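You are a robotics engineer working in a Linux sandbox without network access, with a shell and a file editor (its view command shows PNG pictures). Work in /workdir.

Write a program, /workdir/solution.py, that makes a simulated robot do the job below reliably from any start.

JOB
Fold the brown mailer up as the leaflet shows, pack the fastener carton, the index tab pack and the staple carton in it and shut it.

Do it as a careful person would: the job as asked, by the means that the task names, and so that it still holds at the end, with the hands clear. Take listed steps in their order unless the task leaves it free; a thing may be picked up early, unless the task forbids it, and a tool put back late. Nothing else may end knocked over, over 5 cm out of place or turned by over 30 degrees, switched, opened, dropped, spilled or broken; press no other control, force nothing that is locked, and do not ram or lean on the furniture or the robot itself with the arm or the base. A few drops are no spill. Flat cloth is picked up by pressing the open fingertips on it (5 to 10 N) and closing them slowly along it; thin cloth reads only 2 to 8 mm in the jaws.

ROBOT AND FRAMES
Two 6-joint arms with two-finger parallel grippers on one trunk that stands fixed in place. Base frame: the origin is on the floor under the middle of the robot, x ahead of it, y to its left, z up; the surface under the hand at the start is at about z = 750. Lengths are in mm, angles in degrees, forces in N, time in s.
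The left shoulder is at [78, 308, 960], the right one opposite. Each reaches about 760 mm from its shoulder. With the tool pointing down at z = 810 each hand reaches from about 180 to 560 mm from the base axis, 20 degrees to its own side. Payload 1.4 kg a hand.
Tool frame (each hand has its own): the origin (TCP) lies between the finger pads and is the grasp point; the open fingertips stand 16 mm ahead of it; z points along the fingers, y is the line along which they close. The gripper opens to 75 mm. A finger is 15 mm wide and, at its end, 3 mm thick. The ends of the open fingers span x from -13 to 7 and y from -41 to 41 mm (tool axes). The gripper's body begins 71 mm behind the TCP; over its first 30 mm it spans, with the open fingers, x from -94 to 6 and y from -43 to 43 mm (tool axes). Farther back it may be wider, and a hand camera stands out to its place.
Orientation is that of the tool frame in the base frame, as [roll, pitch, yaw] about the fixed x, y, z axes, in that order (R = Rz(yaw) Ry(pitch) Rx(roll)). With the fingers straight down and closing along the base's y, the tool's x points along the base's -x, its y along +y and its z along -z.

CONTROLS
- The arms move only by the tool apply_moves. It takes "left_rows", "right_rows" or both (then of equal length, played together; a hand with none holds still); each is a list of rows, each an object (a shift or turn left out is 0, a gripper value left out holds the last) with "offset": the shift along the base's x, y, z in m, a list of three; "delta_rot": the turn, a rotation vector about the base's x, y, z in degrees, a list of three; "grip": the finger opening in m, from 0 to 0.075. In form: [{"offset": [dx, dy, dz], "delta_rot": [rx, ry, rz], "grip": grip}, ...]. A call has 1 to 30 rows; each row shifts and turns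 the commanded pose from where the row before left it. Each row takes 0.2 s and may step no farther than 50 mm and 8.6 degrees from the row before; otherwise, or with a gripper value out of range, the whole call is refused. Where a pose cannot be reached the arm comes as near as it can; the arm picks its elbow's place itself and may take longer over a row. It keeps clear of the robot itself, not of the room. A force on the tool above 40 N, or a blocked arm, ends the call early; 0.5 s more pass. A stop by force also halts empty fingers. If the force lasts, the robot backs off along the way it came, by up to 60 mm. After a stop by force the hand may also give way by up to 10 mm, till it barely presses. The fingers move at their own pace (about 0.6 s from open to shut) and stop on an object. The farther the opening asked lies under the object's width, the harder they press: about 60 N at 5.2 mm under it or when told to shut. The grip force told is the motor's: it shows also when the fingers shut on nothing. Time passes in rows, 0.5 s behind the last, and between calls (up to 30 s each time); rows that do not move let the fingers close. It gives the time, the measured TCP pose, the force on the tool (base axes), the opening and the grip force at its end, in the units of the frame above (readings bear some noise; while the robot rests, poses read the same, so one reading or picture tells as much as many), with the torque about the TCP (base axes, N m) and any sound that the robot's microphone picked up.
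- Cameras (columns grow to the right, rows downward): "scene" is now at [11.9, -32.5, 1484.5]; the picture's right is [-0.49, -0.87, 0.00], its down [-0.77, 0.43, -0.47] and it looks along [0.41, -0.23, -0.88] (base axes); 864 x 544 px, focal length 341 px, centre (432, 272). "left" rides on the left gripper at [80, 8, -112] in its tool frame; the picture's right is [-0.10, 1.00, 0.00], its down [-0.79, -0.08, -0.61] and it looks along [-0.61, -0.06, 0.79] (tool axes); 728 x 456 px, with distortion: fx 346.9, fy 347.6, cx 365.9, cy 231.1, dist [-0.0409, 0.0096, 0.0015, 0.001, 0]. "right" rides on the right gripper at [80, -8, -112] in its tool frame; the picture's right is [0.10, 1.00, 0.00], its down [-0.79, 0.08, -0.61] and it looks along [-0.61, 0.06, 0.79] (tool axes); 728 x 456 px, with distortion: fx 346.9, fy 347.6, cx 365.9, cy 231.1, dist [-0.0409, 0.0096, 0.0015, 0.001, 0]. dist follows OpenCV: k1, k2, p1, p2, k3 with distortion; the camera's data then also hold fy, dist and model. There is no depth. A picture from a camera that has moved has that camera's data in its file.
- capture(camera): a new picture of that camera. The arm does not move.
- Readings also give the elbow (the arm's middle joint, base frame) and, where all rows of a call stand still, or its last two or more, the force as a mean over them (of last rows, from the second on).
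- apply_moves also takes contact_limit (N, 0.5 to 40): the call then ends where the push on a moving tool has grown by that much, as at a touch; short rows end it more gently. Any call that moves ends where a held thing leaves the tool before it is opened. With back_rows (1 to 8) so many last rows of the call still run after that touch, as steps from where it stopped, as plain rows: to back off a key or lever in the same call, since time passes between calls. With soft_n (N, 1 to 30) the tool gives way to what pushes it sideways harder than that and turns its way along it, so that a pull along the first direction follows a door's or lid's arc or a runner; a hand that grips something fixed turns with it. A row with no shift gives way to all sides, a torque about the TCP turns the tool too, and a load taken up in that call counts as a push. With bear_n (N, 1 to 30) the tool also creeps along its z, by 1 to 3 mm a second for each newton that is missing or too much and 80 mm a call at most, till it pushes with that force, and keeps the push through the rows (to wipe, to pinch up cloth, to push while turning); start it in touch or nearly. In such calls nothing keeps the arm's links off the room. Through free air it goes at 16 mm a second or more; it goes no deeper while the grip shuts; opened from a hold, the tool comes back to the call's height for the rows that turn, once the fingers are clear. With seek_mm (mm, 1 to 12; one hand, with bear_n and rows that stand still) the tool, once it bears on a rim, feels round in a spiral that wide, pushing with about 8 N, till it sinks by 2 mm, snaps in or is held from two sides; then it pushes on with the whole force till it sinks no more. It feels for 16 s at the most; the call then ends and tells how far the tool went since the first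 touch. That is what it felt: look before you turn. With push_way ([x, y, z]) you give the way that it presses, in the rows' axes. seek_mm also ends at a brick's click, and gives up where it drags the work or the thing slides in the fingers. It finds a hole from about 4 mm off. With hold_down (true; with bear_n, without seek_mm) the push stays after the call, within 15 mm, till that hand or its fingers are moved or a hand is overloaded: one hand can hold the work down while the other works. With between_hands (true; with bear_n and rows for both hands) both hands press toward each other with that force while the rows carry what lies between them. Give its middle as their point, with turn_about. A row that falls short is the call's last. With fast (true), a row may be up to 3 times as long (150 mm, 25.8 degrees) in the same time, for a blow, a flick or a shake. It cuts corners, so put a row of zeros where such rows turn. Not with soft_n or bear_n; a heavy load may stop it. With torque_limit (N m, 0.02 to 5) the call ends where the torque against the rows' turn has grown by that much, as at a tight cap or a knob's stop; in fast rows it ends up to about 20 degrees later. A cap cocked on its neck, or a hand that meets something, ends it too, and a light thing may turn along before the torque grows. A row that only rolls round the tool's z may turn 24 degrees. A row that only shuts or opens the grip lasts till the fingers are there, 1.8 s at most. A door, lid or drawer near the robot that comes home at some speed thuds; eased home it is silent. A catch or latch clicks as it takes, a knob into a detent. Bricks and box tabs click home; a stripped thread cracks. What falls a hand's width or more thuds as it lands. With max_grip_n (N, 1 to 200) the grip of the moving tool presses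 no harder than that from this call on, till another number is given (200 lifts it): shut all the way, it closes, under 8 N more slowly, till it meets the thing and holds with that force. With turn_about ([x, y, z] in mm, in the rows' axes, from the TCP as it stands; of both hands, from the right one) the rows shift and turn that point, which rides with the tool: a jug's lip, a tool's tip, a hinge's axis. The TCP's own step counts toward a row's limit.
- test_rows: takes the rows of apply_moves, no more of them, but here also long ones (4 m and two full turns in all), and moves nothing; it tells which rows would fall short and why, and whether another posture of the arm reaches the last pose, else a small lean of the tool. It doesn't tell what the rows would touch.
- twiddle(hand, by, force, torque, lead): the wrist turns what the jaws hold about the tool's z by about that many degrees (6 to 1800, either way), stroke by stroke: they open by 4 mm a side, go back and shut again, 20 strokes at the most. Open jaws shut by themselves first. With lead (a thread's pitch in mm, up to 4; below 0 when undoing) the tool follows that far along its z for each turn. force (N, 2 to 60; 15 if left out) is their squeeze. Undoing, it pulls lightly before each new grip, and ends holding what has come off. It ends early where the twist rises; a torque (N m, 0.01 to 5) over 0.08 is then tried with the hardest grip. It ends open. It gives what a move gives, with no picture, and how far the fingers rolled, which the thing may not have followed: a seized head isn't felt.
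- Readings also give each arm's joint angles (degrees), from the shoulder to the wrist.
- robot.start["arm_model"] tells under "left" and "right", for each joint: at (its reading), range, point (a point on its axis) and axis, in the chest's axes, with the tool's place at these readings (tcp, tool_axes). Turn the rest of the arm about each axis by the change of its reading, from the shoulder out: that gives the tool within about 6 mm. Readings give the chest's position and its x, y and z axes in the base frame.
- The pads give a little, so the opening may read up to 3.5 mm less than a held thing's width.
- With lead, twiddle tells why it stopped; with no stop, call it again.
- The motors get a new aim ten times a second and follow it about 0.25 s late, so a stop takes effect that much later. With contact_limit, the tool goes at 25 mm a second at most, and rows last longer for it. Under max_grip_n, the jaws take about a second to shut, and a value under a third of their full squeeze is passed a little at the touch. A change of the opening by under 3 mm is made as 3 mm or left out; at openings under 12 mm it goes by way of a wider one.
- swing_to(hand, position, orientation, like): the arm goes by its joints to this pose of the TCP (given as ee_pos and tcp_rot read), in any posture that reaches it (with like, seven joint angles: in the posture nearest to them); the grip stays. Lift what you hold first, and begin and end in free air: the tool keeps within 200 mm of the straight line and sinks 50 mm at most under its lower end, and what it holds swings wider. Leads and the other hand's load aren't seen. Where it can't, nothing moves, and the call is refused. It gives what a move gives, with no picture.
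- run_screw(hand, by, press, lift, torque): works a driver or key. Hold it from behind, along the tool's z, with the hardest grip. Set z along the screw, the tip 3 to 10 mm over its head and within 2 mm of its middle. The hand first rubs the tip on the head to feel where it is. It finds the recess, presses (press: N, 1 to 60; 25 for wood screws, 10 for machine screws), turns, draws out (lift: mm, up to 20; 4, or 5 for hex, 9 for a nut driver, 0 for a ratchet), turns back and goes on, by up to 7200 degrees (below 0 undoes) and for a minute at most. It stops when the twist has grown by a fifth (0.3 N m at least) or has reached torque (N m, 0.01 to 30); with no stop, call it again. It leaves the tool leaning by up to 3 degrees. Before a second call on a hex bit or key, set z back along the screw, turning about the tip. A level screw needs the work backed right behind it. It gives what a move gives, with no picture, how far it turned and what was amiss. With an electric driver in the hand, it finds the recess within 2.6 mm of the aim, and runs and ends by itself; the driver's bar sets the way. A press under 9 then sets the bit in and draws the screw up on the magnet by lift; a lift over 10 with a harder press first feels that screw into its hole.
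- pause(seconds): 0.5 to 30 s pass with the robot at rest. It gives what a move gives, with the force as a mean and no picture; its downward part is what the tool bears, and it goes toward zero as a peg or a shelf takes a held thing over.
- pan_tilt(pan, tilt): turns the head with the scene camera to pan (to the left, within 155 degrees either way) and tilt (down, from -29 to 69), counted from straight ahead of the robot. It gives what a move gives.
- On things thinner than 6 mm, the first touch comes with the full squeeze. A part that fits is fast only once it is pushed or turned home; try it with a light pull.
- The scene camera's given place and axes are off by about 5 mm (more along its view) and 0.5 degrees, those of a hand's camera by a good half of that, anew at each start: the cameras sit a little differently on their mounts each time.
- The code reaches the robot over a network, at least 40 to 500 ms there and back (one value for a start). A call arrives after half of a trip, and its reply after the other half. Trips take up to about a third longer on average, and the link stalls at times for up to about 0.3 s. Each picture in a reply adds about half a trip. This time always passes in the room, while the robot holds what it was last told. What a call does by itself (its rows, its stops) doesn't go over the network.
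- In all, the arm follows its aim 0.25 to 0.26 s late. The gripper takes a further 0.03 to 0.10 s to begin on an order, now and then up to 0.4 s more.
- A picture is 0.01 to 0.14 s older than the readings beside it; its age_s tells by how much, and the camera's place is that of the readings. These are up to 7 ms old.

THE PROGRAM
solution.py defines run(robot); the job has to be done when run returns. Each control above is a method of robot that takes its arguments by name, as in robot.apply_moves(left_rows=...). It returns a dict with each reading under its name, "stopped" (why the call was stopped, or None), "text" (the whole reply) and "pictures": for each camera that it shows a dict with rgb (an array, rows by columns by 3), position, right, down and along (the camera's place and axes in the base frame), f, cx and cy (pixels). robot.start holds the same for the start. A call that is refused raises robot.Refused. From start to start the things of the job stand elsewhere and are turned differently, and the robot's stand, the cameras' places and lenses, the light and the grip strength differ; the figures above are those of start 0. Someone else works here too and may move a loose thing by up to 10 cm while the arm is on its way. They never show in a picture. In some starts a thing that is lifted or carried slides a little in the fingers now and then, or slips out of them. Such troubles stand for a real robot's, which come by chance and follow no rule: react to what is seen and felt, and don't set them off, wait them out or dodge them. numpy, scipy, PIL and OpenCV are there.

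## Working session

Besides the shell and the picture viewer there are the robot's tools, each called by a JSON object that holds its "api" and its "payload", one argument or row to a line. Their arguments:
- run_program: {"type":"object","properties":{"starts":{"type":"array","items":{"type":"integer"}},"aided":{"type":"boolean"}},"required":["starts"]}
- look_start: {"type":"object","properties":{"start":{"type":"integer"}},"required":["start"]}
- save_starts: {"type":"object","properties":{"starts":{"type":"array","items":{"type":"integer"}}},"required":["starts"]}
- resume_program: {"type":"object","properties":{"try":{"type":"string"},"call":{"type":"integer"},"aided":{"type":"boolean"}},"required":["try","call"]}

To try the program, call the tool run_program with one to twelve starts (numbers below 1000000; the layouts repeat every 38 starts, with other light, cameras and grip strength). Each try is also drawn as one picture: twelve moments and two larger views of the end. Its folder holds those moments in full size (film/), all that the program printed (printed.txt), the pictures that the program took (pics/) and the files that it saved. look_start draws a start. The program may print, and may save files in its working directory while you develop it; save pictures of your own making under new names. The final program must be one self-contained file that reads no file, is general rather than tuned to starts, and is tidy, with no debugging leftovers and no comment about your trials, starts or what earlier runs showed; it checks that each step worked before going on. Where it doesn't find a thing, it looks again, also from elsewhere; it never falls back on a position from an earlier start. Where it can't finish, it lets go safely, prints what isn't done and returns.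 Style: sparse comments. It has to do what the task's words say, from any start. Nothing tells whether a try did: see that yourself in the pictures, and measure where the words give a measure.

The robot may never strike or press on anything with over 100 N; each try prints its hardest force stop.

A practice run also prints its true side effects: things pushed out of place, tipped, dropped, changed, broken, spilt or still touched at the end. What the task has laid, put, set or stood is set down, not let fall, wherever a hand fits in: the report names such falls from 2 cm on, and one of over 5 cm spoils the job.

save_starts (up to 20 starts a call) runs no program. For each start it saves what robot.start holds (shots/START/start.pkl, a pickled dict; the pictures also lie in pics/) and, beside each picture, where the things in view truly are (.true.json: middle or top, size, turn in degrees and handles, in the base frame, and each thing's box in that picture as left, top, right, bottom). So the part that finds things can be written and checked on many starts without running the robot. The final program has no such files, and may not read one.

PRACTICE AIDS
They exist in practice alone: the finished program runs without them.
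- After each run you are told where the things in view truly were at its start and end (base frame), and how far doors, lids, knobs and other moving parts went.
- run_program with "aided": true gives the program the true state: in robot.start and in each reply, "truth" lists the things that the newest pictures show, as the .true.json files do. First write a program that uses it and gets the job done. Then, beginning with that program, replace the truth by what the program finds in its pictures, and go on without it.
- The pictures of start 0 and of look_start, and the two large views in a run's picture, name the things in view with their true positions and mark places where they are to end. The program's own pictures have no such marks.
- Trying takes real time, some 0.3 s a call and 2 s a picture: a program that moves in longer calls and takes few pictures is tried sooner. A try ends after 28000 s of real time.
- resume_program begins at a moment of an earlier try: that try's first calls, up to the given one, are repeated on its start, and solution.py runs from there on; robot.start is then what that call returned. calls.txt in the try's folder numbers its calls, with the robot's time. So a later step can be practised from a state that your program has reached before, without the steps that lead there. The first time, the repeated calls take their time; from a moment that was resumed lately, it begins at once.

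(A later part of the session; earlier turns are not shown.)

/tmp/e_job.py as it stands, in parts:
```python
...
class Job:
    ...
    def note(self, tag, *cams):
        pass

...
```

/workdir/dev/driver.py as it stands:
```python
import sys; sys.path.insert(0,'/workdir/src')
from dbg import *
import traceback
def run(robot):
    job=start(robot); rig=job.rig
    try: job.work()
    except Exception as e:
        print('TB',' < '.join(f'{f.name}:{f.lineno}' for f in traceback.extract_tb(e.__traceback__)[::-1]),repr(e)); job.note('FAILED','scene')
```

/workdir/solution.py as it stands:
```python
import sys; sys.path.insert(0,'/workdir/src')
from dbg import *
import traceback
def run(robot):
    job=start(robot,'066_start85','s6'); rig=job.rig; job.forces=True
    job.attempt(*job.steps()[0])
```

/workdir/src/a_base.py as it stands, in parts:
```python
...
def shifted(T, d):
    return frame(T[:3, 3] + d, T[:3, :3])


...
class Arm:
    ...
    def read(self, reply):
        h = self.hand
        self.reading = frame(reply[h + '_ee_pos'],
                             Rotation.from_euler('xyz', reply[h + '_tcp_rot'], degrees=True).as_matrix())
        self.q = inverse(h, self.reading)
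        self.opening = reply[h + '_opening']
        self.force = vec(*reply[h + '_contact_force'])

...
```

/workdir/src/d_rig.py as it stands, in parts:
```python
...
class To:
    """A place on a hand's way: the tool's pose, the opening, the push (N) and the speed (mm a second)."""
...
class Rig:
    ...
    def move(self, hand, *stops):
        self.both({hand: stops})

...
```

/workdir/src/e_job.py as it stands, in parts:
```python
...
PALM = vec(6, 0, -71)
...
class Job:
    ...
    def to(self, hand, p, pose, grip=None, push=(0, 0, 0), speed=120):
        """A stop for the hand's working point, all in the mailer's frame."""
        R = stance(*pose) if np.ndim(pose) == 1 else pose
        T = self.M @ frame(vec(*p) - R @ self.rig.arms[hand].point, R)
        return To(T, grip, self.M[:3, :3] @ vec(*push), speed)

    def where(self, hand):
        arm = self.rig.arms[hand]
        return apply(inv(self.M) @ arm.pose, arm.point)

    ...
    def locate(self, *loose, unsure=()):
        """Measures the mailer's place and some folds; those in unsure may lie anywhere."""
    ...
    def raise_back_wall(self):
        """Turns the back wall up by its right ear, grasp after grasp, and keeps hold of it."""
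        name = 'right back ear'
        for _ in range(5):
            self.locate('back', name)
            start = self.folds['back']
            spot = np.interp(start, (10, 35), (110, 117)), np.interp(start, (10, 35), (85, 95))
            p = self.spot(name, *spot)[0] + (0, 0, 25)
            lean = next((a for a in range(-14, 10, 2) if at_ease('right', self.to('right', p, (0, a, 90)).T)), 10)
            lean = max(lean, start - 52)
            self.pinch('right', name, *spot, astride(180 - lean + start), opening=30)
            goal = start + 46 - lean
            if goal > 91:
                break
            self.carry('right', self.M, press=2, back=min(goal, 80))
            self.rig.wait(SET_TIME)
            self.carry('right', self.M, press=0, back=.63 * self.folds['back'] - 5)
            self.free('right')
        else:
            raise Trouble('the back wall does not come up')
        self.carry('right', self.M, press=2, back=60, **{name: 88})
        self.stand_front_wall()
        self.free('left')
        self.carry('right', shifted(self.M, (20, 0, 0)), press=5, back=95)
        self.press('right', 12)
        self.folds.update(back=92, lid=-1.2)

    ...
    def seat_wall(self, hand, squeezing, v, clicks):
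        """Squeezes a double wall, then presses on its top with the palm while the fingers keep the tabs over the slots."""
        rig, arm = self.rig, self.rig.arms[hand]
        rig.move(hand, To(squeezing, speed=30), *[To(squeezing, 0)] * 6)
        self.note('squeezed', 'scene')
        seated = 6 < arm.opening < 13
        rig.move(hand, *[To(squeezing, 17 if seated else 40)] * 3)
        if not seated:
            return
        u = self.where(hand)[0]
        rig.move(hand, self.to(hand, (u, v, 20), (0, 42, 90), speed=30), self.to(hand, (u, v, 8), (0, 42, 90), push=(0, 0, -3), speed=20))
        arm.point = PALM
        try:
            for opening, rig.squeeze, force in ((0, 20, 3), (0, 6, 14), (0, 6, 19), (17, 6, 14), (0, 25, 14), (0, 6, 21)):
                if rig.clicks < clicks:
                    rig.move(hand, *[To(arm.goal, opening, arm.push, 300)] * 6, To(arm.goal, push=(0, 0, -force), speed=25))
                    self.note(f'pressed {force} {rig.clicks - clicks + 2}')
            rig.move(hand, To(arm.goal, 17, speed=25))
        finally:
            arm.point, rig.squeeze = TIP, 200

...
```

{"api": "resume_program", "payload": {
  "try": "066_start85",
  "call": 215,
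  "aided": true
}}

```text
start 85: the program ran to its end; ended at 796 s after 131 calls; force stops 0; side effects: none; picture: runs/067_start85/film.png
truly, at the start (base frame, mm): brown mailer middle [469.0, -154.0, 751.0], turned -89.0 degrees; fastener carton middle [446.0, 197.0, 766.0], turned -95.0 degrees; brown mailer inside top [473.0, -154.0, 753.0], turned -89.0 degrees; index tab pack middle [531.0, 195.0, 766.0], turned -91.0 degrees; staple carton middle [615.0, 193.0, 766.0], turned -88.0 degrees; brown mailer left front ear middle [377.0, -40.0, 751.0], turned to -0.0 degrees (shut 90.0, open 0.0); brown mailer front wall middle [378.0, -155.0, 751.0], turned to 0.0 degrees (shut 90.0, open 0.0); brown mailer left outer wall middle [468.0, -26.0, 751.0], turned to -0.0 degrees (shut 90.0, open 0.0); brown mailer right front ear middle [380.0, -271.0, 751.0], turned to -0.0 degrees (shut 90.0, open 0.0); brown mailer left wall top middle [467.0, 12.0, 751.0], turned to 0.0 degrees (shut 90.0, open 0.0); brown mailer left inner wall middle [467.0, 49.0, 751.0], turned to 0.0 degrees (shut 90.0, open 0.0); brown mailer right outer wall middle [471.0, -282.0, 751.0], turned to -0.0 degrees (shut 90.0, open 0.0); brown mailer left back ear middle [559.0, -37.0, 751.0], turned to 0.0 degrees (shut 90.0, open 0.0); brown mailer back wall middle [562.0, -153.0, 751.0], turned to -0.0 degrees (shut 90.0, open 0.0); brown mailer right wall top middle [472.0, -320.0, 751.0], turned to 0.0 degrees (shut 90.0, open 0.0); brown mailer right back ear middle [562.0, -268.0, 751.0], turned to 0.0 degrees (shut 90.0, open 0.0)
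truly, at the end (base frame, mm): brown mailer middle [328.0, -343.0, 789.0], turned -88.0 degrees; fastener carton middle [446.0, 197.0, 766.0], turned -95.0 degrees; index tab pack middle [531.0, 195.0, 766.0], turned -91.0 degrees; staple carton middle [615.0, 193.0, 766.0], turned -88.0 degrees; brown mailer right front ear middle [326.0, -436.0, 839.0], turned to 81.8 degrees (shut 90.0, open 0.0); brown mailer front wall middle [302.0, -343.0, 854.0], turned to 83.6 degrees (shut 90.0, open 0.0); brown mailer right outer wall middle [332.0, -471.0, 789.0], turned to 0.1 degrees (shut 90.0, open 0.0); brown mailer right wall top middle [334.0, -508.0, 789.0], turned to -0.1 degrees (shut 90.0, open 0.0); brown mailer right inner wall middle [335.0, -546.0, 789.0], turned to 0.0 degrees (shut 90.0, open 0.0); brown mailer left front ear middle [320.0, -252.0, 839.0], turned to 89.0 degrees (shut 90.0, open 0.0); brown mailer right back ear middle [408.0, -429.0, 778.0], turned to 91.8 degrees (shut 90.0, open 0.0); brown mailer left inner wall middle [372.0, -235.0, 846.0], turned to 63.8 degrees (shut 90.0, open 0.0); brown mailer back wall middle [406.0, -340.0, 752.0], turned to 40.2 degrees (shut 90.0, open 0.0); brown mailer left outer wall middle [341.0, -227.0, 809.0], turned to 51.2 degrees (shut 90.0, open 0.0); brown mailer left wall top middle [360.0, -205.0, 832.0], turned to 38.6 degrees (shut 90.0, open 0.0); brown mailer left back ear middle [402.0, -250.0, 777.0], turned to 89.0 degrees (shut 90.0, open 0.0)
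truly, parts that move: brown mailer left front ear turns from 90 (shut) to 0 (open) degrees: -0 at the start, -58.9 to 162.7 on the way, 89 at the end; brown mailer front wall turns from 90 (shut) to 0 (open) degrees: 0 at the start, -0.1 to 155.2 on the way, 83.6 at the end; brown mailer left outer wall turns from 90 (shut) to 0 (open) degrees: -0 at the start, -1.8 to 90.9 on the way, 51.2 at the end; brown mailer right front ear turns from 90 (shut) to 0 (open) degrees: -0 at the start, -54.2 to 165.6 on the way, 81.8 at the end; brown mailer left wall top turns from 90 (shut) to 0 (open) degrees: 0 at the start, 0 to 90.5 on the way, 38.6 at the end; brown mailer left inner wall turns from 90 (shut) to 0 (open) degrees: 0 at the start, 0 to 111.8 on the way, 63.8 at the end; brown mailer right outer wall turns from 90 (shut) to 0 (open) degrees: -0 at the start, -0 to 4.5 on the way, 0.1 at the end; brown mailer left back ear turns from 90 (shut) to 0 (open) degrees: 0 at the start, -0.3 to 164 on the way, 89 at the end
```

```bash
cd /workdir; W=210 dev/g 067 85 215 350 | sed -E 's/ (lfe|rfe|rbe)=[0-9.]+//g' | cut -c1-200
```

```text
#216 508s located [ 386.6 -229.3] -92.9 back=12.3 front=88.2 0.68: M=378,-235,752 -93 t0 B=13.0 lbe=97.3 L[-49.1 -59.5 43.9]o2 F[-0.3 -2.2 11.4]
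#217 508s located [ 386.7 -229.4] -92.9 back=12.3 right back ear=98.6 0.68: M=378,-235,752 -93 t0 B=13.0 lbe=97.3 L[-49.1 -59.4 43.9]o2 F[-0.3 -2.2 11.4]
#223 522s pinched right back ear: M=377,-234,751 -93 t0 B=12.9 L[-49.4 -59.7 43.5]o2 F[-0.4 -0.8 11.6] R[89.1 77.3 26.2]o2 F[ 1.5 -1. 3.2]
#230 543s located [ 385.4 -230. ] -93.6 back=29.9 right back ear=98.4 0.67: M=376,-235,752 -94 t0 B=30.6 lbe=97.3 L[-49.1 -60.1 43.6]o2 F[-0.9 -0.2 11.1]
#235 554s pinched right back ear: M=376,-235,752 -94 t0 B=30.3 lbe=97.3 L[-49.1 -59.4 43.6]o2 F[ 0.1 -1. 11.5] R[87.8 75.5 42.1]o2 F[ 0.3 -5. -0.5]
#242 576s located [ 385.2 -229.9] -93.6 back=39.0 right back ear=97.5 0.62: M=376,-235,752 -94 t0 B=39.3 lbe=97.3 L[-49. -59.4 43.6]o2 F[-0.1 -1. 11.7]
#248 588s pinched right back ear: M=376,-235,751 -94 t0 B=35.3 lbe=97.3 L[-48.8 -59.3 43.6]o2 F[-0.1 -0.9 11.3] R[88.2 65.8 45.2]o2 F[ 0.5 -0.5 3.1]
#249 590s front 91.0: M=376,-235,752 -94 t1 F=91.7 B=55.9 lbe=97.3 L[-48.8 -59.3 43.6]o2 F[-1.6 -0.6 11.9] R[92. 50.7 45.6]o2 F[-0. 4.9 0.1]
#250 592s front 88.0: M=376,-235,752 -94 t0 F=87.9 B=56.6 lbe=97.3 L[-49.9 -60.5 44.8]o2 F[3.4 2.6 6.9] R[92. 50.6 44.6]o2 F[-0.1 4.6 -1.5]
#257 607s located [ 399.6 -230.4] -93.8 back=91.3 front=85.8 left outer=0.5 0.63: M=391,-236,752 -94 t0 F=87.8 lbe=97.3 R[93.6 21.3 32.1]o2 F[-0.2 -3.3 10.8]
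#257 607s back 91.5: M=391,-236,752 -94 t0 F=87.8 lbe=97.3 R[92.7 27.1 32.1]o2 F[-0.2 -3.3 10.8]
#259 609s located [ 401.3 -230.7] -94.1 back=87.6 front=86.0 left outer=0.1 0.64: M=392,-236,752 -95 t0 F=87.8 B=87.1 lbe=97.3 R[92.4 31.5 34.8]o2 F[ 0.5 -3.7 6.8]
#259 609s back 87.0: M=392,-236,752 -95 t0 F=87.8 B=87.1 lbe=97.3 R[92.1 30.3 34.8]o2 F[ 0.6 -3.7 6.8]
#263 619s tilted: M=392,-236,759 -95 t5 F=87.8 B=87.0 ro=4.5 L[-254.6 -1. 12.8]o0 F[-1. 0.8 1.1] R[95.3 30.2 35.4]o2 F[-0.9 -4.2 4.9]
#265 623s wedged: M=394,-238,751 -96 t0 F=87.8 B=87.0 lo=4.6 lt=2.6 li=2.3 L[-233.7 4.5 0.3]o0 F[-4.6 -4.7 2.2] R[92.1 30.3 34.8]o2 F[1.8 0.7 3.7]
#267 624s located [ 403. -232.8] -94.9 back=87.5 front=85.9 left outer=6.4 0.62: M=394,-238,751 -96 t0 F=87.8 B=86.9 lo=4.5 lt=2.6 li=2.3 L[-233.7 4.5 0.3]o0 F[-6. -4.5 1.3] R[92.2 30.3 34.9]o
#267 624s back 87.0: M=394,-238,751 -96 t0 F=87.8 B=86.9 lo=4.5 lt=2.6 li=2.3 L[-232.1 -0.6 0.3]o0 F[-5.9 -4.6 1.3] R[93.4 30. 34.9]o2 F[2.6 0.3 2.5]
#270 633s upright: M=393,-238,751 -95 t0 B=86.9 lt=7.1 li=6.3 L[-85.3 1.3 118.5]o0 F[-5.6 -3.1 1.1] R[93.5 29.7 34.9]o2 F[1.4 1.1 1.5]
#273 638s rolling -0.3 -2.8: M=390,-240,751 -93 t0 lbe=97.3 lo=80.3 lt=86.4 li=11.8 L[-81.7 0.8 64.8]o62 F[-4. -2.5 1.3] R[93.4 29.5 34.9]o2 F[1.1 1.1 2.2]
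#275 639s rolling 0.2 3.4: M=390,-240,752 -94 t1 lbe=114.4 lo=82.3 li=12.7 L[-80.2 1. 60.3]o56 F[-5.7 -4. 4.9] R[93.6 29.5 34.8]o2 F[0.2 1.5 1.1]
#280 644s rolling 2.5 12.2: M=391,-239,754 -94 t2 lbe=123.2 lo=88.0 lt=81.0 li=23.5 L[-77.6 5.1 61.4]o47 F[-4.8 -6. 8.8] R[93.5 29.4 34.8]o2 F[1.2 1.5 0.6]
#281 647s deep: M=391,-239,753 -94 t1 lbe=118.9 lt=38.1 li=79.4 L[-74.7 3.3 57.3]o40 F[-9.9 -8.5 14.1] R[93.9 29.2 34.7]o2 F[ 2.4 1.8 -0.5]
 !! 282 stopped in row 7 (left hand): the held thing left the tool
 !! 283 stopped in row 1 (left hand): the held thing left the tool
#286 656s squeezed: M=392,-240,752 -95 t0 lt=69.8 li=110.3 L[-89. 7.6 33.2]o9 F[5.4 2.4 2.1] R[93.8 29. 34.9]o2 F[3.1 1.6 4.2]
#289 663s pressed 3 0: M=392,-238,752 -95 t0 B=86.7 lt=71.2 li=102.4 L[-89.6 -43. 78.9]o15 F[-3.2 -2.4 11. ] R[92. 28.7 34.7]o2 F[2.9 1.3 2.3]
#290 666s pressed 14 0: M=392,-238,752 -95 t0 B=86.7 lt=70.9 li=103.2 L[-90.4 -43.7 76.6]o15 F[-1.4 -1. 20.3] R[92. 28.6 34.6]o2 F[2.4 2.1 1. ]
 !! 291 FORCE left 25 [-1.2 2.4 24.9] seat_wall:651 roll_side:630
#291 668s pressed 19 0: M=392,-238,752 -95 t0 B=86.7 lt=70.9 li=103.2 L[-91.2 -43.6 75. ]o15 F[-2.3 -1.4 24.9] R[92. 28.6 34.6]o2 F[3.9 1.1 1.3]
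#292 671s pressed 14 0: M=392,-237,752 -95 t0 B=86.6 lt=71.0 li=103.0 L[-90.1 -42.9 76.3]o17 F[-6.4 -6.1 20.5] R[91.7 28.1 34.7]o2 F[3.1 1.6 1.4]
#293 674s pressed 14 0: M=392,-237,751 -95 t0 B=86.6 lbe=91.9 lt=69.7 li=105.1 L[-90.7 -42.6 76.3]o14 F[-6.6 -3.9 20.5] R[91.7 28.1 34.7]o2 F[4.1 3.1 0.2]
 !! 294 FORCE left 27 [-2.3 3.7 26.3] seat_wall:651 roll_side:630
#294 677s pressed 21 0: M=392,-237,752 -95 t0 B=86.6 lbe=91.8 lt=69.6 li=105.3 L[-91.6 -42.8 74.2]o14 F[-3.5 -2.6 26.3] R[91.6 28.1 34.7]o2 F[5.1 2.1 1.2]
 !! 296 stopped in row 3 (left hand): the held thing left the tool
#298 684s squeezed: M=390,-237,752 -94 t0 B=87.0 lt=69.3 li=110.7 L[-91.2 9.2 16.8]o8 F[-5.4 -4.4 0.1] R[90.8 27.9 34.8]o2 F[0.8 1.6 4.1]
#301 692s pressed 3 0: M=392,-235,752 -96 t0 B=86.5 lt=71.9 li=101.3 L[-90.6 -34. 78.8]o16 F[ 2.5 0.3 14.8] R[90.6 27.6 34.7]o2 F[0.8 0.1 3.8]
#302 695s pressed 14 0: M=392,-235,752 -96 t0 B=86.5 lt=71.7 li=101.8 L[-91.3 -34.8 76.5]o16 F[-0.1 -2.9 22.2] R[90.6 27.5 34.7]o2 F[1.1 1.2 2.5]
 !! 303 FORCE left 28 [-3.3 2.3 27.3] seat_wall:651 roll_side:630
#303 698s pressed 19 0: M=392,-235,751 -96 t0 B=86.5 lt=71.7 li=101.9 L[-92.8 -35.9 73.9]o16 F[-2. -3.5 27.3] R[90.7 27.4 34.6]o2 F[2.1 1.9 2.4]
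#304 700s pressed 14 0: M=392,-234,751 -96 t0 B=86.5 lt=71.4 li=102.0 L[-90.7 -34.7 75.9]o17 F[-3.9 -4.9 21.1] R[90.4 27.4 34.6]o2 F[1.2 1. 4.4]
#305 703s pressed 14 0: M=392,-234,751 -96 t0 B=86.5 lbe=92.1 lt=70.3 li=103.6 L[-91.1 -34.6 76. ]o15 F[-5.2 -5.6 22.8] R[90.3 27.1 34.6]o2 F[1.4 2.5 3. ]
 !! 306 FORCE left 29 [-3.4 0.7 28.6] seat_wall:651 roll_side:630
#306 705s pressed 21 0: M=392,-234,751 -96 t0 B=86.5 lbe=92.0 lt=70.2 li=103.8 L[-93.1 -35.7 72.5]o15 F[-0.4 -3.4 28.6] R[90.3 27.1 34.6]o2 F[1.3 0.6 3.1]
 !! 308 stopped in row 4 (left hand): the held thing left the tool
#310 714s squeezed: M=386,-239,752 -92 t0 B=86.5 lt=68.3 li=111.7 L[-91.6 7.3 18.1]o9 F[1.3 2.5 0.3] R[91. 26.9 34.9]o2 F[ 1. -1.5 5.8]
#313 721s pressed 3 0: M=387,-237,752 -93 t0 B=86.4 lt=70.3 li=103.7 L[-90.7 -41.2 79.1]o15 F[-3.1 -2.6 10.6] R[90.9 26.6 34.8]o2 F[2.2 0.7 4.3]
#314 724s pressed 14 0: M=387,-238,751 -93 t0 B=86.3 lbe=91.6 lt=70.1 li=104.3 L[-91.1 -42. 76.7]o15 F[-2.5 -2.1 21.7] R[91. 26.5 34.7]o2 F[2.4 1.4 2.3]
#315 727s pressed 19 0: M=387,-238,751 -93 t0 B=86.3 lbe=91.6 lt=70.1 li=104.3 L[-92.6 -42.6 74.6]o15 F[-1.5 -2.2 24.8] R[91.1 26.5 34.7]o2 F[2.2 1. 2.8]
#316 729s pressed 14 0: M=387,-237,751 -93 t0 B=86.3 lt=70.0 li=104.3 L[-92.5 -40.1 76.3]o16 F[-1.4 -2.9 21.2] R[91. 26.4 34.7]o2 F[0.6 1.2 3.4]
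#317 732s pressed 14 0: M=387,-237,751 -93 t0 B=86.3 lbe=91.9 lt=69.5 li=105.4 L[-92.4 -40.2 76.4]o14 F[-4.4 -3.3 23.4] R[91.2 26.4 34.7]o2 F[1.6 1.9 1.8]
 !! 318 FORCE left 28 [-2.9 4.8 27.3] seat_wall:651 roll_side:630
#318 735s pressed 21 0: M=387,-237,751 -93 t0 B=86.3 lbe=91.7 lt=69.5 li=105.6 L[-93.3 -41.4 73.7]o14 F[-4.5 -3.3 27.3] R[91.2 26.4 34.7]o2 F[2. 1. 2.3]
 !! 320 stopped in row 3 (left hand): the held thing left the tool
#322 744s squeezed: M=384,-239,752 -91 t0 B=86.3 lt=68.3 li=111.8 L[-89.6 7.3 18.1]o9 F[-2.5 -2.4 2.8] R[91.1 26.3 34.8]o2 F[ 3.2 -1.1 5. ]
#325 751s pressed 3 0: M=384,-239,752 -92 t0 B=86.2 lt=70.0 li=104.3 L[-88.7 -48. 79.1]o15 F[-3.7 -3.2 11.6] R[91.1 26.2 34.8]o2 F[ 1.8 -0. 4. ]
#326 754s pressed 14 0: M=384,-239,751 -92 t0 B=86.2 lt=70.2 li=104.6 L[-90.1 -48.2 76.7]o15 F[-0.5 -2. 22.8] R[91.3 26.1 34.8]o2 F[2.6 0.6 3.6]
 !! 327 FORCE left 27 [-2.8 4.2 26.3] seat_wall:651 roll_side:630
#327 757s pressed 19 0: M=383,-239,751 -92 t0 B=86.2 lt=70.2 li=104.7 L[-90.3 -48.9 75.3]o15 F[-3.9 -3.2 26.3] R[91.3 26.1 34.8]o2 F[3. 0.7 3.6]
#328 759s pressed 14 0: M=384,-239,751 -92 t0 B=86.2 lbe=91.9 lt=70.2 li=104.7 L[-89.9 -47.2 76.4]o17 F[-2.8 -2.7 22.8] R[91.2 26.1 34.7]o2 F[1.2 0.2 4.3]
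#329 763s pressed 14 0: M=384,-239,751 -92 t0 B=86.2 lbe=91.7 lt=69.1 li=106.4 L[-90.5 -46.9 76.4]o14 F[-4.1 -4.7 23.2] R[91.3 26.1 34.7]o2 F[2.9 1.1 3.4]
 !! 330 FORCE left 29 [-4.4 4.8 27.8] seat_wall:651 roll_side:630
#330 765s pressed 21 0: M=384,-239,751 -92 t0 B=86.2 lbe=91.6 lt=69.1 li=106.6 L[-91.4 -48. 72.2]o14 F[-4.4 -4.8 27.8] R[91.3 26.1 34.7]o2 F[2.6 0.7 4.1]
#332 768s trouble: M=384,-239,751 -92 t0 B=86.2 lbe=91.6 lt=69.4 li=106.3 L[-90.4 14.2 15.9]o18 F[-3.9 -3.9 8.9] R[91.2 26.1 34.8]o2 F[1.9 0.7 4.1]
#341 791s located [ 359.1 -299.1] -90.4 base=-1.1 back=85.7 0.21: M=328,-343,789 -88 t40 F=83.6 B=40.2 lo=51.2 lt=38.6 li=63.8 
#342 791s trouble: M=328,-343,789 -88 t40 F=83.6 B=40.2 lo=51.2 lt=38.6 li=63.8 
#343 791s located [ 359.3 -299.5] -90.3 base=-1.2 back=85.6 0.22: M=328,-343,789 -88 t40 F=83.6 B=40.2 lo=51.2 lt=38.6 li=63.8 
#344 791s trouble: M=328,-343,789 -88 t40 F=83.6 B=40.2 lo=51.2 lt=38.6 li=63.8 
#345 791s located [ 359.6 -299.2] -90.4 base=-1.4 back=85.5 0.21: M=328,-343,789 -88 t40 F=83.6 B=40.2 lo=51.2 lt=38.6 li=63.8 
#346 791s trouble: M=328,-343,789 -88 t40 F=83.6 B=40.2 lo=51.2 lt=38.6 li=63.8 
```

```bash
cd /workdir; python3 - <<'EOF'
s=open('src/e_job.py').read()
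old=s[s.index("        u = self.where(hand)[0]\n        rig.move(hand, self.to(hand, (u, v, 20), (0, 42, 90)"):s.index("        finally:\n            arm.point, rig.squeeze = TIP, 200")]
new="""        above = self.to(hand, (self.where(hand)[0], v, 23), (0, 42, 90), speed=30)
        rig.move(hand, above, *[To(above.T, 0)] * 6)
        self.note('regripped')
        arm.point, rig.squeeze, low = PALM, 5, shifted(above.T, (0, 0, -12))
        try:
            for opening, force in ((0, 12), (0, 19), (17, 19)):
                if rig.clicks < clicks:
                    rig.move(hand, To(low, None, (0, 0, -force), 25), *[To(low, opening, (0, 0, -force), 300)] * 4)
                    self.note(f'pressed {force} {rig.clicks - clicks + 2}')
            rig.move(hand, To(low, 17, speed=25))
"""
s=s.replace(old,new)
s=s.replace("back=min(goal, 80))","back=min(goal, 78), **{name: 92})")
open('src/e_job.py','w').write(s)
EOF
grep -n "min(goal" -B12 -A12 src/e_job.py | sed -n 1,30p
```

```text
536-        name = 'right back ear'
537-        for _ in range(5):
538-            self.locate('back', name)
539-            start = self.folds['back']
540-            spot = np.interp(start, (10, 35), (110, 117)), np.interp(start, (10, 35), (85, 95))
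541-            p = self.spot(name, *spot)[0] + (0, 0, 25)
542-            lean = next((a for a in range(-14, 10, 2) if at_ease('right', self.to('right', p, (0, a, 90)).T)), 10)
543-            lean = max(lean, start - 52)
544-            self.pinch('right', name, *spot, astride(180 - lean + start), opening=30)
545-            goal = start + 46 - lean
546-            if goal > 91:
547-                break
548:            self.carry('right', self.M, press=2, back=min(goal, 78), **{name: 92})
549-            self.rig.wait(SET_TIME)
550-            self.carry('right', self.M, press=0, back=.63 * self.folds['back'] - 5)
551-            self.free('right')
552-        else:
553-            raise Trouble('the back wall does not come up')
554-        self.carry('right', self.M, press=2, back=60, **{name: 88})
555-        self.stand_front_wall()
556-        self.free('left')
557-        self.carry('right', shifted(self.M, (20, 0, 0)), press=5, back=95)
558-        self.press('right', 12)
559-        self.folds.update(back=92, lid=-1.2)
560-
```

```bash
cd /workdir; python3 - <<'EOF'
s=open('src/e_job.py').read()
s=s.replace("back=min(goal, 78), **{name: 92})","back=min(goal, 80), **{name: 92})")
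s=s.replace("""        for _ in range(5):
            self.locate('back', name)""","""        for k in range(5):
            self.locate('back', name)""").replace("if goal > 91:","if goal > 93 - 2.5 * k:")
open('src/e_job.py','w').write(s)
EOF
```

```text
(no output)
```

{"api": "resume_program", "payload": {
  "try": "066_start85",
  "call": 215,
  "aided": true
}}

```text
start 85: the program ran to its end; ended at 666 s after 74 calls; force stops 0; side effects: mailer right back ear is still touched; mailer left side is still touched; mailer left inner is still touched; picture: runs/068_start85/film.png
truly, at the start (base frame, mm): brown mailer middle [469.0, -154.0, 751.0], turned -89.0 degrees; fastener carton middle [446.0, 197.0, 766.0], turned -95.0 degrees; brown mailer inside top [473.0, -154.0, 753.0], turned -89.0 degrees; index tab pack middle [531.0, 195.0, 766.0], turned -91.0 degrees; staple carton middle [615.0, 193.0, 766.0], turned -88.0 degrees; brown mailer left front ear middle [377.0, -40.0, 751.0], turned to -0.0 degrees (shut 90.0, open 0.0); brown mailer front wall middle [378.0, -155.0, 751.0], turned to 0.0 degrees (shut 90.0, open 0.0); brown mailer left outer wall middle [468.0, -26.0, 751.0], turned to -0.0 degrees (shut 90.0, open 0.0); brown mailer right front ear middle [380.0, -271.0, 751.0], turned to -0.0 degrees (shut 90.0, open 0.0); brown mailer left wall top middle [467.0, 12.0, 751.0], turned to 0.0 degrees (shut 90.0, open 0.0); brown mailer left inner wall middle [467.0, 49.0, 751.0], turned to 0.0 degrees (shut 90.0, open 0.0); brown mailer right outer wall middle [471.0, -282.0, 751.0], turned to -0.0 degrees (shut 90.0, open 0.0); brown mailer left back ear middle [559.0, -37.0, 751.0], turned to 0.0 degrees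 (shut 90.0, open 0.0); brown mailer back wall middle [562.0, -153.0, 751.0], turned to -0.0 degrees (shut 90.0, open 0.0); brown mailer right wall top middle [472.0, -320.0, 751.0], turned to 0.0 degrees (shut 90.0, open 0.0); brown mailer right back ear middle [562.0, -268.0, 751.0], turned to 0.0 degrees (shut 90.0, open 0.0)
truly, at the end (base frame, mm): brown mailer middle [393.0, -239.0, 751.0], turned -94.0 degrees; fastener carton middle [446.0, 197.0, 766.0], turned -95.0 degrees; brown mailer inside top [397.0, -240.0, 753.0], turned -94.0 degrees; index tab pack middle [531.0, 195.0, 766.0], turned -91.0 degrees; staple carton middle [615.0, 193.0, 766.0], turned -88.0 degrees; brown mailer left outer wall middle [399.0, -146.0, 786.0], turned to 90.3 degrees (shut 90.0, open 0.0); brown mailer left inner wall middle [399.0, -153.0, 787.0], turned to 97.7 degrees (shut 90.0, open 0.0); brown mailer left back ear middle [432.0, -152.0, 785.0], turned to 89.9 degrees (shut 90.0, open 0.0); brown mailer right back ear middle [419.0, -332.0, 785.0], turned to 89.4 degrees (shut 90.0, open 0.0); brown mailer left wall top middle [399.0, -150.0, 821.0], turned to 82.7 degrees (shut 90.0, open 0.0); brown mailer left front ear middle [368.0, -147.0, 784.0], turned to 89.9 degrees (shut 90.0, open 0.0); brown mailer right front ear middle [355.0, -323.0, 784.0], turned to 98.3 degrees (shut 90.0, open 0.0); brown mailer right outer wall middle [384.0, -367.0, 752.0], turned to 0.3 degrees (shut 90.0, open 0.0); brown mailer right lid wing middle [447.0, -351.0, 876.0], turned to 0.0 degrees (shut 90.0, open 0.0); brown mailer right wall top middle [382.0, -405.0, 752.0], turned to -0.1 degrees (shut 90.0, open 0.0); brown mailer back wall middle [451.0, -243.0,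 786.0], turned to 88.5 degrees (shut 90.0, open 0.0)
truly, parts that move: brown mailer left front ear turns from 90 (shut) to 0 (open) degrees: -0 at the start, -0 to 118.9 on the way, 89.9 at the end; brown mailer front wall turns from 90 (shut) to 0 (open) degrees: 0 at the start, 0 to 91.4 on the way, 90.6 at the end; brown mailer left outer wall turns from 90 (shut) to 0 (open) degrees: -0 at the start, -1.5 to 90.5 on the way, 90.3 at the end; brown mailer right front ear turns from 90 (shut) to 0 (open) degrees: -0 at the start, -0 to 98.5 on the way, 98.3 at the end; brown mailer left wall top turns from 90 (shut) to 0 (open) degrees: 0 at the start, 0 to 97.6 on the way, 82.7 at the end; brown mailer left inner wall turns from 90 (shut) to 0 (open) degrees: 0 at the start, 0 to 108.9 on the way, 97.7 at the end; brown mailer right outer wall turns from 90 (shut) to 0 (open) degrees: -0 at the start, -0 to 4.3 on the way, 0.3 at the end; brown mailer left back ear turns from 90 (shut) to 0 (open) degrees: 0 at the start, 0 to 97.3 on the way, 89.9 at the end
```

```bash
cd /workdir; W=210 dev/g 068 85 250 350 | sed -E 's/ (lfe|rfe|rbe)=[0-9.]+//g; s/ F\[[^]]*\]//g' | cut -c1-200
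```

```text
#250 591s front 90.9: M=377,-235,752 -94 t0 B=58.0 lbe=97.3 L[-49.2 -59.4 43.5]o2 R[91.5 54.8 47.5]o2
#251 593s front 88.3: M=377,-235,751 -94 t0 F=88.2 B=58.1 lbe=97.3 L[-49.9 -60.3 45. ]o2 R[91.7 54.8 47.5]o2
#258 608s located [ 402.4 -230.9] -92.5 back=92.5 front=85.4 left outer=0.2 0.63: M=394,-236,752 -93 t0 F=87.7 B=92.4 lbe=97.3 R[92.4 27.3 37.1]o2
#258 608s back 92.5: M=394,-236,752 -93 t0 F=87.7 B=92.4 lbe=97.3 R[91.8 29. 37.1]o2
#260 610s located [ 402.6 -231.6] -92.5 back=88.1 front=85.3 left outer=0.3 0.62: M=394,-236,752 -93 t0 F=87.7 B=88.3 lbe=97.3 R[91.1 32.2 39.7]o2
#260 610s back 88.5: M=394,-236,752 -93 t0 F=87.7 B=88.3 lbe=97.3 R[90.4 32.1 39.7]o2
#264 620s tilted: M=394,-237,759 -93 t4 F=87.7 B=88.2 ro=4.3 L[-255.4 -1.2 13.4]o0 R[93.9 32.8 40. ]o2
#266 624s wedged: M=396,-238,751 -94 t0 F=87.7 lo=4.4 lt=2.5 li=2.1 L[-234.5 4.7 0.4]o0 R[90.4 32.1 38.9]o2
#268 625s located [ 404.2 -232.9] -93.2 back=88.4 front=86.0 left outer=6.6 0.61: M=396,-238,751 -94 t0 F=87.7 lo=4.4 lt=2.5 li=2.1 L[-234.5 4.7 0.3]o0 R[90.7 32.1 38.9]o2 F[2.1 3.3 2.
#268 625s back 88.5: M=396,-238,751 -94 t0 F=87.7 lo=4.4 lt=2.5 li=2.1 L[-232.3 0. 0.3]o0 R[92.4 31.3 38.9]o2
#271 634s upright: M=394,-238,751 -93 t0 F=87.7 lbe=97.3 lt=7.6 li=6.4 L[-85.1 1.2 118.7]o0 R[92.4 30.9 38.9]o2
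#274 638s rolling -0.5 -4.3: M=392,-240,751 -92 t0 F=87.6 lbe=97.3 lo=81.3 lt=87.5 li=11.7 L[-81.5 -0.3 63.3]o62 R[92.6 30.7 38.9]o2
#276 640s rolling 0.1 1.3: M=392,-239,751 -92 t0 F=87.7 lbe=97.3 lo=80.9 li=17.0 L[-83. -1. 59.1]o56 R[92.6 30.6 38.9]o2
#278 642s rolling 0.5 10.0: M=392,-239,751 -92 t0 lbe=97.3 lt=84.9 li=22.3 L[-75.1 1.6 56.5]o46 R[92.4 30.5 38.9]o2
#279 645s deep: M=392,-239,751 -93 t0 lt=97.6 li=61.8 L[-81.9 -3.9 6.7]o38 R[92.4 30.2 38.9]o2
 !! 280 stopped in row 7 (left hand): the held thing left the tool
#283 652s squeezed: M=393,-239,752 -93 t0 lt=71.2 li=108.9 L[-90.7 -3.2 9.4]o9 R[92.5 29.7 39.2]o2
#285 657s regripped: M=393,-239,752 -94 t0 B=88.4 L[-91.5 17.3 21.9]o9 R[92.9 29.4 39.3]o2
 !! 286 heard: click, click
#286 660s pressed 12 2: M=393,-239,751 -94 t0 B=88.4 L[-91.3 -40.8 76.2]o10 R[92.7 29.1 38.8]o2
#289 665s wall: M=393,-239,751 -94 t0 L[-92.2 20.5 15.3]o9 R[93.7 28.8 38.8]o2
```

```bash
cd /workdir; cp dev/driver.py solution.py; cp -r src old/src_069; python3 dev/dry.py 2>&1 | tail -3
```

```text
## shutting the lid
above; pushed; lid 5.0 0.0 0.0; lid 11.0 0.0 0.0; lid 17.0 0.0 0.0; lid 23.0 0.0 0.0; lid 29.0 0.0 0.0; lid 35.0 0.0 0.0; lid 41.0 0.0 0.0; lid 47.0 0.0 0.0; lid 53.0 0.0 0.0; lid 59.0 0.0 0.0; lid 65.0 0.0 0.0; entered; tucked; down; pressed; {}
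```

{"api": "run_program", "payload": {
  "starts": [85,89,94,95,96,97,98,99,100,101,102,103],
  "aided": true
}}

```text
start 85: the program ran to its end; ended at 1204 s after 561 calls; force stops 0; side effects: none; picture: runs/069_start85/film.png
truly, at the start (base frame, mm): brown mailer middle [469.0, -154.0, 751.0], turned -89.0 degrees; fastener carton middle [446.0, 197.0, 766.0], turned -95.0 degrees; brown mailer inside top [473.0, -154.0, 753.0], turned -89.0 degrees; index tab pack middle [531.0, 195.0, 766.0], turned -91.0 degrees; staple carton middle [615.0, 193.0, 766.0], turned -88.0 degrees; brown mailer left front ear middle [377.0, -40.0, 751.0], turned to -0.0 degrees (shut 90.0, open 0.0); brown mailer front wall middle [378.0, -155.0, 751.0], turned to 0.0 degrees (shut 90.0, open 0.0); brown mailer left outer wall middle [468.0, -26.0, 751.0], turned to -0.0 degrees (shut 90.0, open 0.0); brown mailer right front ear middle [380.0, -271.0, 751.0], turned to -0.0 degrees (shut 90.0, open 0.0); brown mailer left wall top middle [467.0, 12.0, 751.0], turned to 0.0 degrees (shut 90.0, open 0.0); brown mailer left inner wall middle [467.0, 49.0, 751.0], turned to 0.0 degrees (shut 90.0, open 0.0); brown mailer right outer wall middle [471.0, -282.0, 751.0], turned to -0.0 degrees (shut 90.0, open 0.0); brown mailer left back ear middle [559.0, -37.0, 751.0], turned to 0.0 degrees (shut 90.0, open 0.0); brown mailer back wall middle [562.0, -153.0, 751.0], turned to -0.0 degrees (shut 90.0, open 0.0); brown mailer right wall top middle [472.0, -320.0, 751.0], turned to 0.0 degrees (shut 90.0, open 0.0); brown mailer right back ear middle [562.0, -268.0, 751.0], turned to 0.0 degrees (shut 90.0, open 0.0)
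truly, at the end (base frame, mm): brown mailer middle [392.0, -110.0, 751.0], turned -83.0 degrees; index tab pack middle [399.0, -113.0, 778.0], turned -83.0 degrees; staple carton middle [395.0, -110.0, 794.0], turned -84.0 degrees; brown mailer right front ear middle [370.0, -203.0, 785.0], turned to 89.5 degrees (shut 90.0, open 0.0); brown mailer right wall top middle [402.0, -199.0, 821.0], turned to 82.5 degrees (shut 90.0, open 0.0); brown mailer right outer wall middle [403.0, -203.0, 786.0], turned to 89.6 degrees (shut 90.0, open 0.0); brown mailer right inner wall middle [402.0, -196.0, 787.0], turned to 96.9 degrees (shut 90.0, open 0.0); brown mailer right lid wing middle [402.0, -188.0, 793.0], turned to 97.3 degrees (shut 90.0, open 0.0); brown mailer right back ear middle [433.0, -196.0, 784.0], turned to 89.5 degrees (shut 90.0, open 0.0); brown mailer front wall middle [334.0, -116.0, 786.0], turned to 89.3 degrees (shut 90.0, open 0.0); brown mailer tuck flap middle [337.0, -116.0, 785.0], turned to 88.4 degrees (shut 90.0, open 0.0); brown mailer lid middle [392.0, -110.0, 818.0], turned to 91.3 degrees (shut 90.0, open 0.0); cleaning drawer middle [464.0, -600.0, 637.0], slid to 0.0 (shut 0.0, open 270.0); goods board middle [531.0, 195.0, 754.0], turned -91.0 degrees; brown mailer back wall middle [448.0, -103.0, 786.0], turned to 91.1 degrees (shut 90.0, open 0.0)
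truly, parts that move: brown mailer left front ear turns from 90 (shut) to 0 (open) degrees: -0 at the start, -58.3 to 161.9 on the way, 89.8 at the end; brown mailer front wall turns from 90 (shut) to 0 (open) degrees: 0 at the start, -0.3 to 155.1 on the way, 89.3 at the end; brown mailer left outer wall turns from 90 (shut) to 0 (open) degrees: -0 at the start, -0.9 to 90.8 on the way, 89.6 at the end; brown mailer right front ear turns from 90 (shut) to 0 (open) degrees: -0 at the start, -53 to 164.8 on the way, 89.5 at the end; brown mailer left wall top turns from 90 (shut) to 0 (open) degrees: 0 at the start, 0 to 89.7 on the way, 82.9 at the end; brown mailer left inner wall turns from 90 (shut) to 0 (open) degrees: 0 at the start, 0 to 104.8 on the way, 96.4 at the end; brown mailer right outer wall turns from 90 (shut) to 0 (open) degrees: -0 at the start, -0 to 90.4 on the way, 89.6 at the end; brown mailer left back ear turns from 90 (shut) to 0 (open) degrees: 0 at the start, -1 to 163.4 on the way, 89.5 at the end

start 89: the program ran to its end; ended at 1094 s after 551 calls; force stops 0; side effects: none; picture: runs/069_start89/film.png
truly, at the start (base frame, mm): brown mailer middle [356.0, -57.0, 751.0], turned -102.0 degrees; fastener carton middle [348.0, 295.0, 766.0], turned -94.0 degrees; brown mailer inside top [360.0, -58.0, 753.0], turned -102.0 degrees; index tab pack middle [433.0, 294.0, 766.0], turned -90.0 degrees; staple carton middle [518.0, 294.0, 766.0], turned -87.0 degrees; brown mailer front wall middle [266.0, -38.0, 751.0], turned to 0.0 degrees (shut 90.0, open 0.0); goods board middle [433.0, 294.0, 754.0], turned -90.0 degrees; brown mailer left front ear middle [291.0, 75.0, 751.0], turned to -0.0 degrees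 (shut 90.0, open 0.0); brown mailer right front ear middle [244.0, -152.0, 751.0], turned to -0.0 degrees (shut 90.0, open 0.0); brown mailer left outer wall middle [382.0, 68.0, 751.0], turned to -0.0 degrees (shut 90.0, open 0.0); brown mailer right outer wall middle [330.0, -182.0, 751.0], turned to -0.0 degrees (shut 90.0, open 0.0); brown mailer left inner wall middle [397.0, 142.0, 751.0], turned to 0.0 degrees (shut 90.0, open 0.0); brown mailer left wall top middle [389.0, 106.0, 751.0], turned to 0.0 degrees (shut 90.0, open 0.0); brown mailer back wall middle [446.0, -76.0, 751.0], turned to -0.0 degrees (shut 90.0, open 0.0); brown mailer right wall top middle [323.0, -219.0, 751.0], turned to 0.0 degrees (shut 90.0, open 0.0); brown mailer left back ear middle [468.0, 38.0, 751.0], turned to 0.0 degrees (shut 90.0, open 0.0)
truly, at the end (base frame, mm): brown mailer middle [408.0, -89.0, 751.0], turned -79.0 degrees; index tab pack middle [411.0, -92.0, 778.0], turned -79.0 degrees; staple carton middle [408.0, -90.0, 794.0], turned -79.0 degrees; goods board middle [433.0, 294.0, 754.0], turned -90.0 degrees; brown mailer right front ear middle [393.0, -183.0, 785.0], turned to 89.5 degrees (shut 90.0, open 0.0); brown mailer right wall top middle [425.0, -177.0, 821.0], turned to 82.0 degrees (shut 90.0, open 0.0); cleaning drawer middle [363.0, -500.0, 637.0], slid to 0.0 (shut 0.0, open 270.0); brown mailer right outer wall middle [425.0, -181.0, 786.0], turned to 89.7 degrees (shut 90.0, open 0.0); brown mailer right inner wall middle [424.0, -174.0, 787.0], turned to 97.4 degrees (shut 90.0, open 0.0); brown mailer right lid wing middle [424.0, -166.0, 793.0], turned to 97.7 degrees (shut 90.0, open 0.0); brown mailer right back ear middle [455.0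, -171.0, 784.0], turned to 89.5 degrees (shut 90.0, open 0.0); stationery drawer middle [364.0, 300.0, 637.0], slid to 0.0 (shut 0.0, open 270.0); brown mailer front wall middle [351.0, -99.0, 786.0], turned to 89.3 degrees (shut 90.0, open 0.0); brown mailer tuck flap middle [354.0, -99.0, 785.0], turned to 88.4 degrees (shut 90.0, open 0.0); dusting cloth middle [633.0, -567.0, 833.0], its own corners [[761.0, -551.0, 825.0], [751.0, -536.0, 830.0], [752.0, -533.0, 836.0], [752.0, -560.0, 841.0]], 27% lying open; brown mailer lid middle [408.0, -89.0, 818.0], turned to 91.3 degrees (shut 90.0, open 0.0)
truly, parts that move: brown mailer front wall turns from 90 (shut) to 0 (open) degrees: 0 at the start, -0.1 to 154.7 on the way, 89.3 at the end; brown mailer left front ear turns from 90 (shut) to 0 (open) degrees: -0 at the start, -57.1 to 158.2 on the way, 89.8 at the end; brown mailer right front ear turns from 90 (shut) to 0 (open) degrees: -0 at the start, -51.8 to 160.7 on the way, 89.5 at the end; brown mailer left outer wall turns from 90 (shut) to 0 (open) degrees: -0 at the start, -1.5 to 90.4 on the way, 89.6 at the end; brown mailer right outer wall turns from 90 (shut) to 0 (open) degrees: -0 at the start, -0.2 to 90.3 on the way, 89.7 at the end; brown mailer left inner wall turns from 90 (shut) to 0 (open) degrees: 0 at the start, 0 to 107.1 on the way, 93.1 at the end; brown mailer left wall top turns from 90 (shut) to 0 (open) degrees: 0 at the start, 0 to 97.9 on the way, 86.3 at the end; brown mailer back wall turns from 90 (shut) to 0 (open) degrees: -0 at the start, -0 to 92.4 on the way, 91.1 at the end

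start 94: the program ran to its end; ended at 1038 s after 545 calls; force stops 0; side effects: none; picture: runs/069_start94/film.png
truly, at the start (base frame, mm): brown mailer middle [275.0, -172.0, 751.0], turned -97.0 degrees; fastener carton middle [290.0, 190.0, 766.0], turned -93.0 degrees; brown mailer inside top [279.0, -172.0, 753.0], turned -97.0 degrees; index tab pack middle [375.0, 190.0, 766.0], turned -90.0 degrees; staple carton middle [460.0, 190.0, 766.0], turned -87.0 degrees; brown mailer left outer wall middle [292.0, -45.0, 751.0], turned to -0.0 degrees (shut 90.0, open 0.0); brown mailer left back ear middle [380.0, -69.0, 751.0], turned to 0.0 degrees (shut 90.0, open 0.0); brown mailer left wall top middle [297.0, -8.0, 751.0], turned to 0.0 degrees (shut 90.0, open 0.0); brown mailer back wall middle [367.0, -184.0, 751.0], turned to -0.0 degrees (shut 90.0, open 0.0); brown mailer left inner wall middle [301.0, 29.0, 751.0], turned to 0.0 degrees (shut 90.0, open 0.0); brown mailer left front ear middle [200.0, -46.0, 751.0], turned to -0.0 degrees (shut 90.0, open 0.0); brown mailer left lid wing middle [470.0, -89.0, 751.0], turned to 0.0 degrees (shut 90.0, open 0.0); brown mailer front wall middle [184.0, -160.0, 751.0], turned to 0.0 degrees (shut 90.0, open 0.0); brown mailer lid middle [456.0, -196.0, 751.0], turned to -0.0 degrees (shut 90.0, open 0.0); goods board middle [375.0, 190.0, 754.0], turned -90.0 degrees; brown mailer right back ear middle [350.0, -298.0, 751.0], turned to 0.0 degrees (shut 90.0, open 0.0)
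truly, at the end (base frame, mm): brown mailer middle [417.0, -107.0, 751.0], turned -83.0 degrees; index tab pack middle [424.0, -110.0, 778.0], turned -82.0 degrees; staple carton middle [421.0, -111.0, 794.0], turned -82.0 degrees; brown mailer right front ear middle [396.0, -200.0, 785.0], turned to 89.5 degrees (shut 90.0, open 0.0); brown mailer right wall top middle [428.0, -196.0, 821.0], turned to 84.4 degrees (shut 90.0, open 0.0); brown mailer right outer wall middle [428.0, -199.0, 786.0], turned to 89.6 degrees (shut 90.0, open 0.0); goods board middle [375.0, 190.0, 754.0], turned -90.0 degrees; brown mailer right inner wall middle [427.0, -192.0, 787.0], turned to 95.0 degrees (shut 90.0, open 0.0); brown mailer right lid wing middle [428.0, -185.0, 793.0], turned to 97.1 degrees (shut 90.0, open 0.0); cleaning drawer middle [314.0, -600.0, 637.0], slid to 0.0 (shut 0.0, open 270.0); brown mailer right back ear middle [459.0, -192.0, 784.0], turned to 89.5 degrees (shut 90.0, open 0.0); brown mailer front wall middle [359.0, -114.0, 786.0], turned to 89.3 degrees (shut 90.0, open 0.0); brown mailer tuck flap middle [362.0, -113.0, 785.0], turned to 88.4 degrees (shut 90.0, open 0.0); brown mailer lid middle [417.0, -107.0, 818.0], turned to 91.3 degrees (shut 90.0, open 0.0); dusting cloth middle [583.0, -668.0, 833.0], its own corners [[711.0, -651.0, 825.0], [700.0, -637.0, 830.0], [702.0, -634.0, 836.0], [702.0, -660.0, 841.0]], 27% lying open; index card middle [610.0, 520.0, 751.0], turned -87.0 degrees
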